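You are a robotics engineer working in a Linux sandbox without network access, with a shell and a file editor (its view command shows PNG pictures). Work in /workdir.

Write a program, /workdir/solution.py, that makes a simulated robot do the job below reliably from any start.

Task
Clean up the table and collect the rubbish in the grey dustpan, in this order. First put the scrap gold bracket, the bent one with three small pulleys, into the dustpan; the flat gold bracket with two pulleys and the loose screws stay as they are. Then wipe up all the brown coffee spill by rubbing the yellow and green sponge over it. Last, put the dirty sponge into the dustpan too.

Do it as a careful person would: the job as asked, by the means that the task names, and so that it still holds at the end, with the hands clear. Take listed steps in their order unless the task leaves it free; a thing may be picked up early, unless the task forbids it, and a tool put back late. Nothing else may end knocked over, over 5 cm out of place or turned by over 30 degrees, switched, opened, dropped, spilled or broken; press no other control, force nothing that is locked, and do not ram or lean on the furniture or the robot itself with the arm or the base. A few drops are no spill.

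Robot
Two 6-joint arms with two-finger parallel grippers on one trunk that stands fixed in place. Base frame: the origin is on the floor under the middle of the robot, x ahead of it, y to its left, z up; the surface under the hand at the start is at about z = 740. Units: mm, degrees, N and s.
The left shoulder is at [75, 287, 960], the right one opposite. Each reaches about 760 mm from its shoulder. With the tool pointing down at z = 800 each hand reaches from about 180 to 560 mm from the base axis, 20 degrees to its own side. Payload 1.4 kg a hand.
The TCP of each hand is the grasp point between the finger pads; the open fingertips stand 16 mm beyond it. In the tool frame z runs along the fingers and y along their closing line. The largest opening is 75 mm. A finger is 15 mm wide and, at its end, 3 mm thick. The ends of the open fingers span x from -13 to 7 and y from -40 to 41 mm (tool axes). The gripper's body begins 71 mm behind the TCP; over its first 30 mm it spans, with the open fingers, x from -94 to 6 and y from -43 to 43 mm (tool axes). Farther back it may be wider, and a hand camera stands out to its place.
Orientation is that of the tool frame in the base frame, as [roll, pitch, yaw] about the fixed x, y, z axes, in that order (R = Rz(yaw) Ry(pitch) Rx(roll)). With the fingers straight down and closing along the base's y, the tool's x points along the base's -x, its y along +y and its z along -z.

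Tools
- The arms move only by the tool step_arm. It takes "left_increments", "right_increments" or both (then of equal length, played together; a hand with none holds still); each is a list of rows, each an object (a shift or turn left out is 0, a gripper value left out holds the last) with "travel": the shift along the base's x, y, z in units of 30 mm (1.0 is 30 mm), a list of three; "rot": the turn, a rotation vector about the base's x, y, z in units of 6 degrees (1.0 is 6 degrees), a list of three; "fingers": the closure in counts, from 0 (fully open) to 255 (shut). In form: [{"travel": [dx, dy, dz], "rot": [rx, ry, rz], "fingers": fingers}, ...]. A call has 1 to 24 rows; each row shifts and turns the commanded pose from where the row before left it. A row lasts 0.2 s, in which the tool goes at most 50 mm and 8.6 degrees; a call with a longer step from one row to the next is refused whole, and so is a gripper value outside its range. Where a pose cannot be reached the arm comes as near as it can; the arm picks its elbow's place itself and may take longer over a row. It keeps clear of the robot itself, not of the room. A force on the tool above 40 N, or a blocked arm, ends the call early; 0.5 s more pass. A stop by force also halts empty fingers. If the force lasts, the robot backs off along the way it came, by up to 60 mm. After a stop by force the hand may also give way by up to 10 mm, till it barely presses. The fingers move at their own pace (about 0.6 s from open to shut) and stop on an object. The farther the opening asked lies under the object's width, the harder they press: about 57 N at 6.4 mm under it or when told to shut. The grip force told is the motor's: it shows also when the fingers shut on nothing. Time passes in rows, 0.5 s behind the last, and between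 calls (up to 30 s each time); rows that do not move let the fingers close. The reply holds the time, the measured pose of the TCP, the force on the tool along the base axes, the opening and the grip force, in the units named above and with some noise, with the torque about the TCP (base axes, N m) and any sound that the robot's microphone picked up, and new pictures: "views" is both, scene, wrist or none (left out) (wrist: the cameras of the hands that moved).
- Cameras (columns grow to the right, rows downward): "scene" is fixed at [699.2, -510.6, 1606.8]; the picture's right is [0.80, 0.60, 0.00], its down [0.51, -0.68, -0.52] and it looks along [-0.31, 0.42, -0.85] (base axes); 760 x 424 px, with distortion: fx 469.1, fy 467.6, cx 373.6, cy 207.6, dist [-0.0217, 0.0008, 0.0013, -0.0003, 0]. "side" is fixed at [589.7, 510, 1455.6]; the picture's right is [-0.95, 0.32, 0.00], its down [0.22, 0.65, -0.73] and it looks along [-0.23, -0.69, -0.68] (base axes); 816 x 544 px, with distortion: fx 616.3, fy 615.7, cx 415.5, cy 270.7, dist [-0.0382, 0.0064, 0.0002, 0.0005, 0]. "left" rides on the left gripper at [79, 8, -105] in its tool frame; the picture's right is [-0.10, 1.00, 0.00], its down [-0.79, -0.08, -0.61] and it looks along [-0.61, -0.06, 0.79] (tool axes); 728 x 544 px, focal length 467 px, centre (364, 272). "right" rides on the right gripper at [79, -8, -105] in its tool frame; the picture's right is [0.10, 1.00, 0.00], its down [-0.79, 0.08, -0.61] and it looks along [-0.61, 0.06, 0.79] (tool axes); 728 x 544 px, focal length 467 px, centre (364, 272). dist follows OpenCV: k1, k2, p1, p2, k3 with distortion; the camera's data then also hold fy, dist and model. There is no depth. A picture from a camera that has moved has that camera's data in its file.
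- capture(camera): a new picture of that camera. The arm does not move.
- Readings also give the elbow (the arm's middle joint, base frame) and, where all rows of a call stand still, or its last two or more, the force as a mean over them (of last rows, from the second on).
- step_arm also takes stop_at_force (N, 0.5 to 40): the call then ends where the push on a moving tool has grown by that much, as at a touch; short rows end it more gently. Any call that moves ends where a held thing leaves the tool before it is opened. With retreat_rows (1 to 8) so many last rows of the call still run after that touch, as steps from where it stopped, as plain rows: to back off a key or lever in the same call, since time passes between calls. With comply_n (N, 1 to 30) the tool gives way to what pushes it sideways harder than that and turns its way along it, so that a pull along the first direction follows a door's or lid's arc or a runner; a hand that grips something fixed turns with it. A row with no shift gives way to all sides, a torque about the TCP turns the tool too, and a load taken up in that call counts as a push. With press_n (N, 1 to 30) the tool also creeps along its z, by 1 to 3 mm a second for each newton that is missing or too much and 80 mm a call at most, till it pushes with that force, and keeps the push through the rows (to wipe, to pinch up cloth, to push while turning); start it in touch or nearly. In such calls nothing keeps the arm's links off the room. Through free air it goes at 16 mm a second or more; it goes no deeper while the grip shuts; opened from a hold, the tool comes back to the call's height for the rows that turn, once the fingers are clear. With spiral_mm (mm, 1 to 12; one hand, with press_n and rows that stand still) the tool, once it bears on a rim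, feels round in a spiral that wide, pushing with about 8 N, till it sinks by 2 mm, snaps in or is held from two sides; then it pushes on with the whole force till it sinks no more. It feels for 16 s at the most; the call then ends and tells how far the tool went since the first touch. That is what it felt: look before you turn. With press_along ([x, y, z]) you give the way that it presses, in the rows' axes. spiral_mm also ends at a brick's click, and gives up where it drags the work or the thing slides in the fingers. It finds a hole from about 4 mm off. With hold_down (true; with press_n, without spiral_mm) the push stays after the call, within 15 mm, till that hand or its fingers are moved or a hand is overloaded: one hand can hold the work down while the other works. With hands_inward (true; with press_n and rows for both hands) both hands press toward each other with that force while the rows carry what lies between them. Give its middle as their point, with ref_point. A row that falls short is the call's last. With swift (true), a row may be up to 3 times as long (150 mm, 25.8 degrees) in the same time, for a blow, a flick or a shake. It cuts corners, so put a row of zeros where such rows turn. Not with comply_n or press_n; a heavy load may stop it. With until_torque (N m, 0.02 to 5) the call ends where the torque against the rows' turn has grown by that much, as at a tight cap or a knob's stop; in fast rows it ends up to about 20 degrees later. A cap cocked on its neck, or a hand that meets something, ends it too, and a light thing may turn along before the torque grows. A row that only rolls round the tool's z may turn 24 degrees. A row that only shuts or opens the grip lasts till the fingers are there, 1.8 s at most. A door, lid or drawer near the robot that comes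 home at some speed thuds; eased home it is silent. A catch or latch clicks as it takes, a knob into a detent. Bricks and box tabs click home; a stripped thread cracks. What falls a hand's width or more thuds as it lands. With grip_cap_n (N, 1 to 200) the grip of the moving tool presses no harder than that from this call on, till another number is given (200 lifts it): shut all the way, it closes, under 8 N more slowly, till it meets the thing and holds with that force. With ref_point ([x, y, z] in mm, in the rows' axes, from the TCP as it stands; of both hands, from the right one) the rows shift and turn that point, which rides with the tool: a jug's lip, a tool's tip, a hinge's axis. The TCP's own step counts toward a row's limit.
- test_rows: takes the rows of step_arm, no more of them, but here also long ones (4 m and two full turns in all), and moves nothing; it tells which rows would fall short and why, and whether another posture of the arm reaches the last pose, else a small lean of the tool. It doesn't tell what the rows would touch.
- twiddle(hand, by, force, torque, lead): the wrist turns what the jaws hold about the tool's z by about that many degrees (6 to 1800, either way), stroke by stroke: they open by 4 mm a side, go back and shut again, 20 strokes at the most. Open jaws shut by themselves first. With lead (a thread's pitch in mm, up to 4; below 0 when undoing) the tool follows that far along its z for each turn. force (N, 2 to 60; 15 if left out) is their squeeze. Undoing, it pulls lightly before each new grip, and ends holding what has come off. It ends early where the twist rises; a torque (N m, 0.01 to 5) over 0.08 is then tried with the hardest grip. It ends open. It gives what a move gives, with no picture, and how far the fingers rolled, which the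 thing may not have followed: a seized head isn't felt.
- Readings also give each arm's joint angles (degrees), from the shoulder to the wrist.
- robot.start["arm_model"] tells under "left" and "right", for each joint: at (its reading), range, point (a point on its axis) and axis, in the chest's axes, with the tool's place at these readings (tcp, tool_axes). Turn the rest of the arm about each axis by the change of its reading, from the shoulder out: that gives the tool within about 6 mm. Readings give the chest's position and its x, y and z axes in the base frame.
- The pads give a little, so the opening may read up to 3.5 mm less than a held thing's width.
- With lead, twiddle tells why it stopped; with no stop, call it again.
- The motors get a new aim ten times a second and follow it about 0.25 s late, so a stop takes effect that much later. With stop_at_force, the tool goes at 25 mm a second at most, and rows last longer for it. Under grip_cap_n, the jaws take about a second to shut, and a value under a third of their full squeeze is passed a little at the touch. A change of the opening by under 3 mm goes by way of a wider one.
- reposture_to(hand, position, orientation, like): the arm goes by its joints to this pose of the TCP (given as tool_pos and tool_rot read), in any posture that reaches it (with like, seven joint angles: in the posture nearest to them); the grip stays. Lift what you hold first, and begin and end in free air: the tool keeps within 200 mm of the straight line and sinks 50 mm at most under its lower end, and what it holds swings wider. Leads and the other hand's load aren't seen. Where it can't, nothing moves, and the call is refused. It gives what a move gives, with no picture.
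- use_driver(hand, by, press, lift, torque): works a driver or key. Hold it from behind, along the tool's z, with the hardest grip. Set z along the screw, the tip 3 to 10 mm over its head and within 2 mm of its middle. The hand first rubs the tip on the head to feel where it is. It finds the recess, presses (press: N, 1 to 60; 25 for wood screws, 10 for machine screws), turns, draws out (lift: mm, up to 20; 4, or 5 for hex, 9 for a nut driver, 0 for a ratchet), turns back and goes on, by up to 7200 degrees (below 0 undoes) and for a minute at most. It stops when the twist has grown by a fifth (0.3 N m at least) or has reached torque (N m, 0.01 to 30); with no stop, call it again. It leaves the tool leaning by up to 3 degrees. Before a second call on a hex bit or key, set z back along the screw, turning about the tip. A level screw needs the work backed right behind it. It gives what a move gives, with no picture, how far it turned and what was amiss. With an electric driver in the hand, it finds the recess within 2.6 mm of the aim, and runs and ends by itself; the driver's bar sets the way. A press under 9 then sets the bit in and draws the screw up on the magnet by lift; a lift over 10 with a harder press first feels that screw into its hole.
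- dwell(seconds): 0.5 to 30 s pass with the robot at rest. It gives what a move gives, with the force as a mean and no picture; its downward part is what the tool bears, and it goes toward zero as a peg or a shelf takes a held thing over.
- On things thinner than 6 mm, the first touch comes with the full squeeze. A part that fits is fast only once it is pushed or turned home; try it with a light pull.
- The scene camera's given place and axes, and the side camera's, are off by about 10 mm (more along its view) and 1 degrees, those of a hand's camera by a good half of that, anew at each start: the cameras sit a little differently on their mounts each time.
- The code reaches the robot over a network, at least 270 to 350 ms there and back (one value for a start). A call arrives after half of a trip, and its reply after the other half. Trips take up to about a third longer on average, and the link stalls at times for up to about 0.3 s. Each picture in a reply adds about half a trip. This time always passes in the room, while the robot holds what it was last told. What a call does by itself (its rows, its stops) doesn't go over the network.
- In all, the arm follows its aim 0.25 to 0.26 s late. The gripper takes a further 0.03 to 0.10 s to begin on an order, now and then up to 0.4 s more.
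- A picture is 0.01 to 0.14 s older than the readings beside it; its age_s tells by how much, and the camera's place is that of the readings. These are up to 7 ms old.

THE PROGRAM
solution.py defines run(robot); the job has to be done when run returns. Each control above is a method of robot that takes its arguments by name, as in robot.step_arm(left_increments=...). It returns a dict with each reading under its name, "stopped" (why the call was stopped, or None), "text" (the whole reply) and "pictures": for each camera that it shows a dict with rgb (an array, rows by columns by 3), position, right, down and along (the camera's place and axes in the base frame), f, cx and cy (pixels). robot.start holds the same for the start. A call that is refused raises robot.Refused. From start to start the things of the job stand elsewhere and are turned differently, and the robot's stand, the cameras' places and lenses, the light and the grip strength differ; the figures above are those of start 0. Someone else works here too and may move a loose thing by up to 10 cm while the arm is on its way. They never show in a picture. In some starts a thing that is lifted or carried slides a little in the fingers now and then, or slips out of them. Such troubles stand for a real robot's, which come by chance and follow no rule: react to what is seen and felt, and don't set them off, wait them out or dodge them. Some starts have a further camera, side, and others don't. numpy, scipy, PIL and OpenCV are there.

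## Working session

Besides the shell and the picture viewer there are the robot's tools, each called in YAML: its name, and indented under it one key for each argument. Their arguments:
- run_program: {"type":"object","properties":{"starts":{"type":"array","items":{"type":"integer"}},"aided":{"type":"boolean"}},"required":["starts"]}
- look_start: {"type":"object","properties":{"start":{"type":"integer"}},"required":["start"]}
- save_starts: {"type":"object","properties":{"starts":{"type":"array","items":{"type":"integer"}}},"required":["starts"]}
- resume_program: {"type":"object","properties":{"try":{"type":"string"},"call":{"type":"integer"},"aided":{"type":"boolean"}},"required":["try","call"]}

Start 0 reads:
t: 0.0
left_tool_pos: [260.7, 75.8, 995.3]
left_tool_rot: [-179.5, -0.2, 179.7]
left_ft_force: [-0.1, 0.0, -0.2]
left_moment: [-0.03, -0.01, 0.0]
left_width: 74.8
left_grip_force: 0.1
left_joint angles: [42.2, 13.0, 0.0, 86.6, 80.2, 89.5, 41.9]
left_elbow: [121.6, 247.5, 1218.0]
right_tool_pos: [329.3, -214.9, 994.5]
right_tool_rot: [-179.5, -0.5, -179.9]
right_ft_force: [0.0, 1.1, 0.3]
right_moment: [-0.03, 0.03, -0.01]
right_width: 75.2
right_grip_force: 0.1
right_joint angles: [15.3, 12.2, 0.0, 87.9, 80.6, 90.3, 15.2]
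right_elbow: [133.3, -279.2, 1218.7]
chest position: [-0.1, -0.0, 960.0]
chest axes: [[1.0, 0.0, 0.0], [0.0, 1.0, 0.0], [0.0, 0.0, 1.0]]
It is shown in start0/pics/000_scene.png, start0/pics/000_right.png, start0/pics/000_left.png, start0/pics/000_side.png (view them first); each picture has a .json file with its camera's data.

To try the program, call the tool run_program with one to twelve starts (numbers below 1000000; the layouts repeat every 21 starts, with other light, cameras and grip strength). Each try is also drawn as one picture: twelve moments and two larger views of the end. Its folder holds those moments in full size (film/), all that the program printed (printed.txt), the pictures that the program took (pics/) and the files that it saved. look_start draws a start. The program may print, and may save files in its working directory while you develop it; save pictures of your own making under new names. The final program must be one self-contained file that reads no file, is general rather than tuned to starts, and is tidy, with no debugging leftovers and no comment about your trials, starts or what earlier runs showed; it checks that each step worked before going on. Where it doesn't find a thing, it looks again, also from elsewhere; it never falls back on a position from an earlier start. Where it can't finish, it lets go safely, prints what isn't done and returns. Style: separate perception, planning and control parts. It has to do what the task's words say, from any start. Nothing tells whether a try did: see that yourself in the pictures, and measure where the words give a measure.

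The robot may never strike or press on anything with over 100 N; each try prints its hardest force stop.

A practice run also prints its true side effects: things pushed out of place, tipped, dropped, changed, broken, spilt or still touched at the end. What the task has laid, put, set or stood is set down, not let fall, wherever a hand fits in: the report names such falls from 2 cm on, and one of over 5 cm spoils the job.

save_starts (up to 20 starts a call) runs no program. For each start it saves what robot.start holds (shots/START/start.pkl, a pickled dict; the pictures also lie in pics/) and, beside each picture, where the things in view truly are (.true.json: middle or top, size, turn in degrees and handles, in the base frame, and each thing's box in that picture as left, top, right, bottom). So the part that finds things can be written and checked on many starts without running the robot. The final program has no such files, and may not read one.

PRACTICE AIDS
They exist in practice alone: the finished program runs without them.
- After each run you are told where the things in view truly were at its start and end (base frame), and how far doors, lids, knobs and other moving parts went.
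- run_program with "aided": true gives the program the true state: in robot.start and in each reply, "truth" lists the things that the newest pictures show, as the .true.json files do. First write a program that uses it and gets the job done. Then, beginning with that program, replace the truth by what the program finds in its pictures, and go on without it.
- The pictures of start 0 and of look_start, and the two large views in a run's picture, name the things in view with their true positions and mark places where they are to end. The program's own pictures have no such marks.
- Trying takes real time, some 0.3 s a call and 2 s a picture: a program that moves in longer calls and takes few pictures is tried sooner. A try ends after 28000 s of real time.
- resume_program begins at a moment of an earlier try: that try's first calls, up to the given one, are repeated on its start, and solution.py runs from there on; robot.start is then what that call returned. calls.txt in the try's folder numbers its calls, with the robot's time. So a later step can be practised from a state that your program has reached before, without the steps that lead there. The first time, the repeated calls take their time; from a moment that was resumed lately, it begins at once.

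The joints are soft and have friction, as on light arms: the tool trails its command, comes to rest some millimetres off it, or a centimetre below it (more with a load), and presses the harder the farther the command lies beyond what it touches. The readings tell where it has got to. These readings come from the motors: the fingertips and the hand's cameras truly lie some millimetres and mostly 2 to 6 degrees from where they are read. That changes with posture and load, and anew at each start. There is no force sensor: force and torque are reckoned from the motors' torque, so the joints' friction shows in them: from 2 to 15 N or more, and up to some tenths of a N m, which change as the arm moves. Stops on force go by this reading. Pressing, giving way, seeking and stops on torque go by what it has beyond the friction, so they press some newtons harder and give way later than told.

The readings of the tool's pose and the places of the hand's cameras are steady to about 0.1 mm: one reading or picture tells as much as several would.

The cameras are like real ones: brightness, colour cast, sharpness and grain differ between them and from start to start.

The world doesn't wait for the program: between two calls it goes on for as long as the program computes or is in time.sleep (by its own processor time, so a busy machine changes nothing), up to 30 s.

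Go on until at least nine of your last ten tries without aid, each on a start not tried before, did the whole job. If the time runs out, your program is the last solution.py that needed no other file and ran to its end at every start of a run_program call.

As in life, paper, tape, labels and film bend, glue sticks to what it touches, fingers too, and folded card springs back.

```bash
cd /workdir && ls -laR . | head -50 && for f in start0/pics/*.json; do echo $f; cat $f; echo; done; nproc; free -g; python3 -c "import cv2, scipy, numpy; print(cv2.__version__, scipy.__version__, numpy.__version__)"; python3 --version; pip list 2>/dev/null
```

```text
.:
total 16
drwxr-xr-x  4 agent agent 4096 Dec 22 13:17 .
drwxr-xr-x 22 root  root  4096 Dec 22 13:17 ..
drwxr-xr-x  2 agent agent 4096 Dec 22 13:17 pics
drwxr-xr-x  3 agent agent 4096 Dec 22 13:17 start0

./pics:
total 8
drwxr-xr-x 2 agent agent 4096 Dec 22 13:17 .
drwxr-xr-x 4 agent agent 4096 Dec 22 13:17 ..

./start0:
total 12
drwxr-xr-x 3 agent agent 4096 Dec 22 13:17 .
drwxr-xr-x 4 agent agent 4096 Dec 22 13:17 ..
drwxr-xr-x 2 agent agent 4096 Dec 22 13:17 pics

./start0/pics:
total 1840
drwxr-xr-x 2 agent agent   4096 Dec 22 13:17 .
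drwxr-xr-x 3 agent agent   4096 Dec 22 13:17 ..
-rw-r--r-- 1 agent agent    197 Jan  1  1970 000_left.json
-rw-r--r-- 1 agent agent 431118 Jan  1  1970 000_left.png
-rw-r--r-- 1 agent agent    197 Jan  1  1970 000_right.json
-rw-r--r-- 1 agent agent 470668 Jan  1  1970 000_right.png
-rw-r--r-- 1 agent agent    272 Jan  1  1970 000_scene.json
-rw-r--r-- 1 agent agent 425968 Jan  1  1970 000_scene.png
-rw-r--r-- 1 agent agent    274 Jan  1  1970 000_side.json
-rw-r--r-- 1 agent agent 524673 Jan  1  1970 000_side.png
start0/pics/000_left.json
{"position": [181.5, 84.9, 1100.4], "right": [0.1012, 0.9948, -0.0092], "down": [0.7892, -0.0746, 0.6096], "along": [0.6058, -0.0689, -0.7926], "f": 467.3, "cx": 364.0, "cy": 272.0, "age_s": 0.032}
start0/pics/000_right.json
{"position": [251.0, -223.5, 1100.1], "right": [-0.1015, 0.9948, -0.0069], "down": [0.7926, 0.085, 0.6037], "along": [0.6011, 0.0558, -0.7971], "f": 467.3, "cx": 364.0, "cy": 272.0, "age_s": 0.027}
start0/pics/000_scene.json
{"position": [699.2, -510.6, 1606.8], "right": [0.801, 0.5987, 0.0], "down": [0.511, -0.6836, -0.5211], "along": [-0.312, 0.4174, -0.8535], "f": 469.1, "cx": 373.6, "cy": 207.6, "fy": 467.6, "dist": [-0.0217, 0.0008, 0.0013, -0.0003, 0], "model": "radial", "age_s": 0.027}
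start0/pics/000_side.json
{"position": [589.7, 510.0, 1455.6], "right": [-0.9485, 0.3168, 0.0], "down": [0.2156, 0.6456, -0.7326], "along": [-0.2321, -0.6948, -0.6807], "f": 616.3, "cx": 415.5, "cy": 270.7, "fy": 615.7, "dist": [-0.0382, 0.0064, 0.0002, 0.0005, 0], "model": "radial", "age_s": 0.019}
2
               total        used        free      shared  buff/cache   available
Mem:               3           0           3           0           0           3
Swap:              0           0           0
4.12.0 1.16.1 2.3.5
Python 3.13.15
```

View /workdir/start0/pics/000_scene.png

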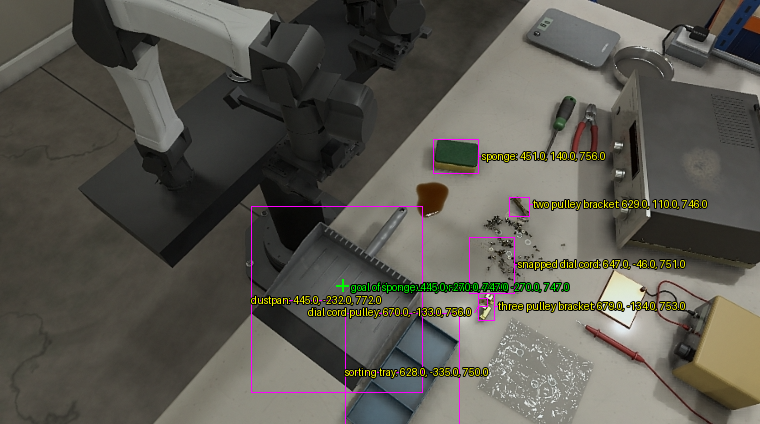

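View /workdir/start0/pics/000_right.png

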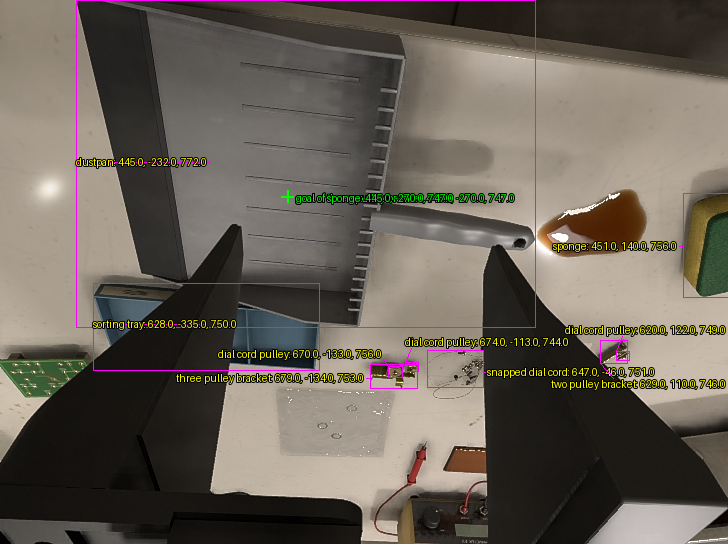

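View /workdir/start0/pics/000_left.png

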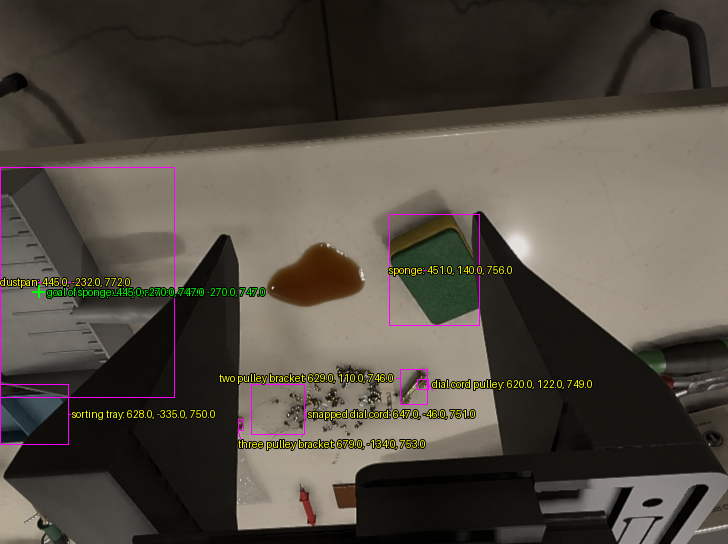

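View /workdir/start0/pics/000_side.png

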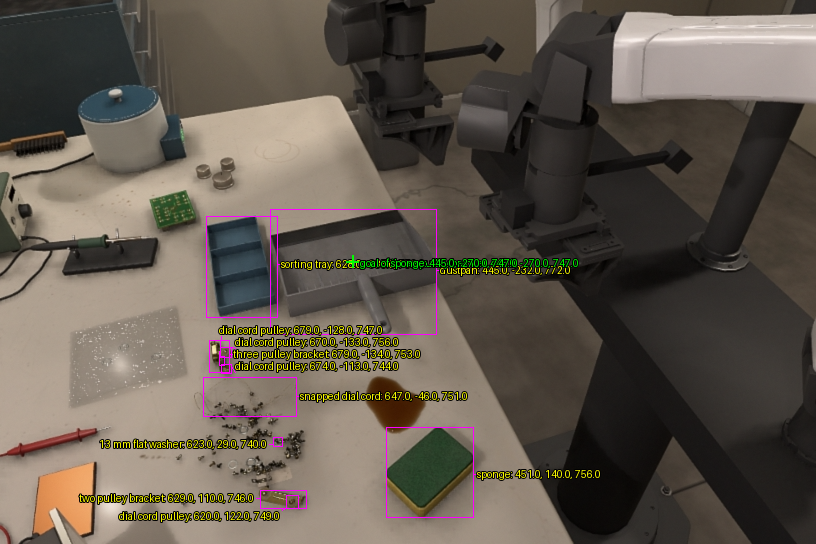

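save_starts:
  starts: [0,1,2,3,4,5,6,7,8,9,10,11,12,13,14,15,16,17,18,19]

```text
shots/0: start.pkl, pics/000_scene.true.json, pics/000_right.true.json, pics/000_left.true.json, pics/000_side.true.json
shots/1: start.pkl, pics/000_scene.true.json, pics/000_right.true.json, pics/000_left.true.json, pics/000_side.true.json
shots/2: start.pkl, pics/000_scene.true.json, pics/000_right.true.json, pics/000_left.true.json, pics/000_side.true.json
shots/3: start.pkl, pics/000_scene.true.json, pics/000_right.true.json, pics/000_left.true.json, pics/000_side.true.json
shots/4: start.pkl, pics/000_scene.true.json, pics/000_right.true.json, pics/000_left.true.json, pics/000_side.true.json
shots/5: start.pkl, pics/000_scene.true.json, pics/000_right.true.json, pics/000_left.true.json, pics/000_side.true.json
shots/6: start.pkl, pics/000_scene.true.json, pics/000_right.true.json, pics/000_left.true.json, pics/000_side.true.json
shots/7: start.pkl, pics/000_scene.true.json, pics/000_right.true.json, pics/000_left.true.json, pics/000_side.true.json
shots/8: start.pkl, pics/000_scene.true.json, pics/000_right.true.json, pics/000_left.true.json, pics/000_side.true.json
shots/9: start.pkl, pics/000_scene.true.json, pics/000_right.true.json, pics/000_left.true.json, pics/000_side.true.json
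shots/10: start.pkl, pics/000_scene.true.json, pics/000_right.true.json, pics/000_left.true.json, pics/000_side.true.json
shots/11: start.pkl, pics/000_scene.true.json, pics/000_right.true.json, pics/000_left.true.json, pics/000_side.true.json
shots/12: start.pkl, pics/000_scene.true.json, pics/000_right.true.json, pics/000_left.true.json, pics/000_side.true.json
shots/13: start.pkl, pics/000_scene.true.json, pics/000_right.true.json, pics/000_left.true.json, pics/000_side.true.json
shots/14: start.pkl, pics/000_scene.true.json, pics/000_right.true.json, pics/000_left.true.json, pics/000_side.true.json
shots/15: start.pkl, pics/000_scene.true.json, pics/000_right.true.json, pics/000_left.true.json, pics/000_side.true.json
shots/16: start.pkl, pics/000_scene.true.json, pics/000_right.true.json, pics/000_left.true.json, pics/000_side.true.json
shots/17: start.pkl, pics/000_scene.true.json, pics/000_right.true.json, pics/000_left.true.json, pics/000_side.true.json
shots/18: start.pkl, pics/000_scene.true.json, pics/000_right.true.json, pics/000_left.true.json, pics/000_side.true.json
shots/19: start.pkl, pics/000_scene.true.json, pics/000_right.true.json, pics/000_left.true.json, pics/000_side.true.json
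```

```bash
cd /workdir && ls shots/0 shots/0/pics && cat shots/0/pics/000_side.true.json; echo; python3 -c "
import pickle
s=pickle.load(open('shots/0/start.pkl','rb'))
for k,v in s.items():
    if k=='pictures':
        for c,p in v.items():
            print(c,{a:(b.shape if a=='rgb' else b) for a,b in p.items()})
    else: print(k,repr(v))
"
```

```text
shots/0:
pics
start.pkl

shots/0/pics:
000_left.json
000_left.png
000_left.true.json
000_right.json
000_right.png
000_right.true.json
000_scene.json
000_scene.png
000_scene.true.json
000_side.json
000_side.png
000_side.true.json
{"time_s": 0.0, "things": [{"name": "three pulley bracket", "centre": [679.0, -134.0, 753.0], "size": [56.0, 27.0, 27.0], "yaw": -74.0, "tilt": 0, "foot_top_z": [740.0, 767.0], "box": [209, 340, 229, 372]}, {"name": "dustpan", "centre": [445.0, -232.0, 772.0], "size": [343.0, 245.0, 64.0], "yaw": -90.0, "tilt": 0, "foot_top_z": [740.0, 804.0], "handles": [[445.0, -113.0, 789.0]], "box": [270, 209, 436, 334]}, {"name": "sponge", "centre": [451.0, 140.0, 756.0], "corners": [[504.0, 132.0, 769.0], [478.0, 186.0, 757.0], [398.0, 148.0, 743.0], [424.0, 94.0, 757.0]], "top_z": 772.0, "box": [386, 427, 473, 517]}, {"name": "sorting tray", "centre": [628.0, -335.0, 750.0], "size": [220.0, 90.0, 20.0], "yaw": -90.0, "tilt": 0, "foot_top_z": [740.0, 760.0], "box": [206, 216, 277, 317]}, {"name": "dial cord pulley", "centre": [670.0, -133.0, 756.0], "moves": "turns", "axis": [-0.01, 0.0, 1.0], "pivot": [670.0, -133.0, 754.0], "now": -0.0, "shut_open": [0.0, 360.0], "box": [220, 347, 231, 357]}, {"name": "snapped dial cord", "centre": [647.0, -46.0, 751.0], "corners": [[710.0, -74.0, 743.0], [614.0, -18.0, 763.0], [584.0, -34.0, 768.0], [675.0, -93.0, 745.0]], "top_z": 768.0, "box": [203, 377, 296, 416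]}, {"name": "dial cord pulley", "centre": [679.0, -128.0, 747.0], "moves": "turns", "axis": [-1.0, 0.01, -0.01], "pivot": [680.0, -128.0, 747.0], "now": -0.0, "shut_open": [0.0, 360.0], "box": [219, 356, 224, 365]}, {"name": "dial cord pulley", "centre": [620.0, 122.0, 749.0], "moves": "turns", "axis": [0.32, 0.56, 0.76], "pivot": [620.0, 121.0, 748.0], "now": -0.0, "shut_open": [0.0, 360.0], "box": [286, 495, 298, 508]}, {"name": "dial cord pulley", "centre": [674.0, -113.0, 744.0], "moves": "turns", "axis": [0.01, 0.0, -1.0], "pivot": [674.0, -113.0, 746.0], "now": 0.0, "shut_open": [0.0, 360.0], "box": [221, 364, 231, 373]}, {"name": "13 mm flat washer", "centre": [623.0, 29.0, 740.0], "size": [13.0, 12.0, 1.0], "yaw": -39.0, "tilt": 0, "foot_top_z": [740.0, 741.0], "box": [273, 437, 282, 446]}, {"name": "two pulley bracket", "centre": [629.0, 110.0, 746.0], "size": [34.0, 56.0, 14.0], "yaw": -90.0, "tilt": 1, "foot_top_z": [739.0, 754.0], "box": [260, 490, 306, 508]}]}
stopped None
text 't: 0.0\nleft_tool_pos: [260.7, 75.8, 995.3]\nleft_tool_rot: [-179.5, -0.2, 179.7]\nleft_ft_force: [-0.1, 0.0, -0.2]\nleft_moment: [-0.03, -0.01, 0.0]\nleft_width: 74.8\nleft_grip_force: 0.1\nleft_joint angles: [42.2, 13.0, 0.0, 86.6, 80.2, 89.5, 41.9]\nleft_elbow: [121.6, 247.5, 1218.0]\nright_tool_pos: [329.3, -214.9, 994.5]\nright_tool_rot: [-179.5, -0.5, -179.9]\nright_ft_force: [0.0, 1.1, 0.3]\nright_moment: [-0.03, 0.03, -0.01]\nright_width: 75.2\nright_grip_force: 0.1\nright_joint angles: [15.3, 12.2, 0.0, 87.9, 80.6, 90.3, 15.2]\nright_elbow: [133.3, -279.2, 1218.7]\nchest position: [-0.1, -0.0, 960.0]\nchest axes: [[1.0, 0.0, 0.0], [0.0, 1.0, 0.0], [0.0, 0.0, 1.0]]'
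t 0.0
left_tool_pos [260.7, 75.8, 995.3]
left_tool_rot [-179.5, -0.2, 179.7]
left_ft_force [-0.1, 0.0, -0.2]
left_moment [-0.03, -0.01, 0.0]
left_width 74.8
left_grip_force 0.1
left_joint angles [42.2, 13.0, 0.0, 86.6, 80.2, 89.5, 41.9]
left_elbow [121.6, 247.5, 1218.0]
right_tool_pos [329.3, -214.9, 994.5]
right_tool_rot [-179.5, -0.5, -179.9]
right_ft_force [0.0, 1.1, 0.3]
right_moment [-0.03, 0.03, -0.01]
right_width 75.2
right_grip_force 0.1
right_joint angles [15.3, 12.2, 0.0, 87.9, 80.6, 90.3, 15.2]
right_elbow [133.3, -279.2, 1218.7]
chest position [-0.1, -0.0, 960.0]
chest axes [[1.0, 0.0, 0.0], [0.0, 1.0, 0.0], [0.0, 0.0, 1.0]]
scene {'position': array([ 699.2, -510.6, 1606.8]), 'right': array([0.801 , 0.5987, 0.    ]), 'down': array([ 0.511 , -0.6836, -0.5211]), 'along': array([-0.312 ,  0.4174, -0.8535]), 'f': 469.1, 'cx': 373.6, 'cy': 207.6, 'fy': 467.6, 'dist': array([-0.0217,  0.0008,  0.0013, -0.0003,  0.    ]), 'model': 'radial', 'age_s': 0.027, 'rgb': (424, 760, 3)}
right {'position': array([ 251. , -223.5, 1100.1]), 'right': array([-0.1015,  0.9948, -0.0069]), 'down': array([0.7926, 0.085 , 0.6037]), 'along': array([ 0.6011,  0.0558, -0.7971]), 'f': 467.3, 'cx': 364.0, 'cy': 272.0, 'age_s': 0.027, 'rgb': (544, 728, 3)}
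left {'position': array([ 181.5,   84.9, 1100.4]), 'right': array([ 0.1012,  0.9948, -0.0092]), 'down': array([ 0.7892, -0.0746,  0.6096]), 'along': array([ 0.6058, -0.0689, -0.7926]), 'f': 467.3, 'cx': 364.0, 'cy': 272.0, 'age_s': 0.032, 'rgb': (544, 728, 3)}
side {'position': array([ 589.7,  510. , 1455.6]), 'right': array([-0.9485,  0.3168,  0.    ]), 'down': array([ 0.2156,  0.6456, -0.7326]), 'along': array([-0.2321, -0.6948, -0.6807]), 'f': 616.3, 'cx': 415.5, 'cy': 270.7, 'fy': 615.7, 'dist': array([-0.0382,  0.0064,  0.0002,  0.0005,  0.    ]), 'model': 'radial', 'age_s': 0.019, 'rgb': (544, 816, 3)}
arm_model {'left': {'at': [42.24, 13.05, 0.0, 86.57, 80.21, 89.49, 41.95], 'range': [[-148.0, 173.0], [-88.0, 118.0], [0.0, 0.0], [2.0, 175.0], [-88.0, 88.0], [2.0, 178.0], [-118.0, 118.0]], 'point': [[60.0, 300.0, -40.9], [74.8, 286.5, 0.0], [74.8, 286.5, 0.0], [118.9, 246.5, 257.2], [305.2, 77.3, 275.4], [334.6, 50.6, 201.5], [305.2, 76.9, 166.1]], 'axis': [[0.0, 0.0, -1.0], [0.6723, 0.7403, 0.0], [0.0, 0.0, 0.0], [0.6723, 0.7403, 0.0], [0.6723, 0.7403, 0.0], [0.7403, -0.6723, 0.0029], [0.0038, 0.0085, 1.0]], 'slides': [False, False, False, False, False, False, False], 'tcp': [260.7, 76.0, 35.3], 'tool_axes': [[-1.0, 0.0052, 0.0038], [0.0051, 1.0, -0.0086], [-0.0038, -0.0085, -1.0]]}, 'right': {'at': [15.33, 12.16, 0.0, 87.88, 80.61, 90.29, 15.18], 'range': [[-148.0, 173.0], [-88.0, 118.0], [0.0, 0.0], [2.0, 175.0], [-88.0, 88.0], [2.0, 178.0], [-118.0, 118.0]], 'point': [[60.0, -300.0, -40.9], [79.3, -294.7, 0.0], [79.3, -294.7, 0.0], [132.9, -280.0, 258.1], [375.7, -213.4, 274.4], [413.0, -203.2, 200.0], [374.5, -213.9, 165.1]], 'axis': [[0.0, 0.0, 1.0], [-0.2644, 0.9644, 0.0], [0.0, 0.0, 0.0], [-0.2644, 0.9644, 0.0], [-0.2644, 0.9644, 0.0], [-0.9643, -0.2644, 0.0113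], [-0.0096, -0.008, -0.9999]], 'slides': [False, False, False, False, False, False, False], 'tcp': [329.3, -215.1, 34.6], 'tool_axes': [[-1.0, -0.0026, 0.0096], [-0.0027, 1.0, -0.0079], [-0.0096, -0.008, -0.9999]]}}
```

save_starts:
  starts: [20,21,22,23,24,25,26,27,28,29,30,31,32,33,34,35,36,37,38,39]

```text
shots/20: start.pkl, pics/000_scene.true.json, pics/000_right.true.json, pics/000_left.true.json, pics/000_side.true.json
shots/21: start.pkl, pics/000_scene.true.json, pics/000_right.true.json, pics/000_left.true.json, pics/000_side.true.json
shots/22: start.pkl, pics/000_scene.true.json, pics/000_right.true.json, pics/000_left.true.json, pics/000_side.true.json
shots/23: start.pkl, pics/000_scene.true.json, pics/000_right.true.json, pics/000_left.true.json, pics/000_side.true.json
shots/24: start.pkl, pics/000_scene.true.json, pics/000_right.true.json, pics/000_left.true.json, pics/000_side.true.json
shots/25: start.pkl, pics/000_scene.true.json, pics/000_right.true.json, pics/000_left.true.json, pics/000_side.true.json
shots/26: start.pkl, pics/000_scene.true.json, pics/000_right.true.json, pics/000_left.true.json, pics/000_side.true.json
shots/27: start.pkl, pics/000_scene.true.json, pics/000_right.true.json, pics/000_left.true.json, pics/000_side.true.json
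shots/28: start.pkl, pics/000_scene.true.json, pics/000_right.true.json, pics/000_left.true.json, pics/000_side.true.json
shots/29: start.pkl, pics/000_scene.true.json, pics/000_right.true.json, pics/000_left.true.json, pics/000_side.true.json
shots/30: start.pkl, pics/000_scene.true.json, pics/000_right.true.json, pics/000_left.true.json, pics/000_side.true.json
shots/31: start.pkl, pics/000_scene.true.json, pics/000_right.true.json, pics/000_left.true.json, pics/000_side.true.json
shots/32: start.pkl, pics/000_scene.true.json, pics/000_right.true.json, pics/000_left.true.json, pics/000_side.true.json
shots/33: start.pkl, pics/000_scene.true.json, pics/000_right.true.json, pics/000_left.true.json, pics/000_side.true.json
shots/34: start.pkl, pics/000_scene.true.json, pics/000_right.true.json, pics/000_left.true.json, pics/000_side.true.json
shots/35: start.pkl, pics/000_scene.true.json, pics/000_right.true.json, pics/000_left.true.json, pics/000_side.true.json
shots/36: start.pkl, pics/000_scene.true.json, pics/000_right.true.json, pics/000_left.true.json, pics/000_side.true.json
shots/37: start.pkl, pics/000_scene.true.json, pics/000_right.true.json, pics/000_left.true.json, pics/000_side.true.json
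shots/38: start.pkl, pics/000_scene.true.json, pics/000_right.true.json, pics/000_left.true.json, pics/000_side.true.json
shots/39: start.pkl, pics/000_scene.true.json, pics/000_right.true.json, pics/000_left.true.json, pics/000_side.true.json
```

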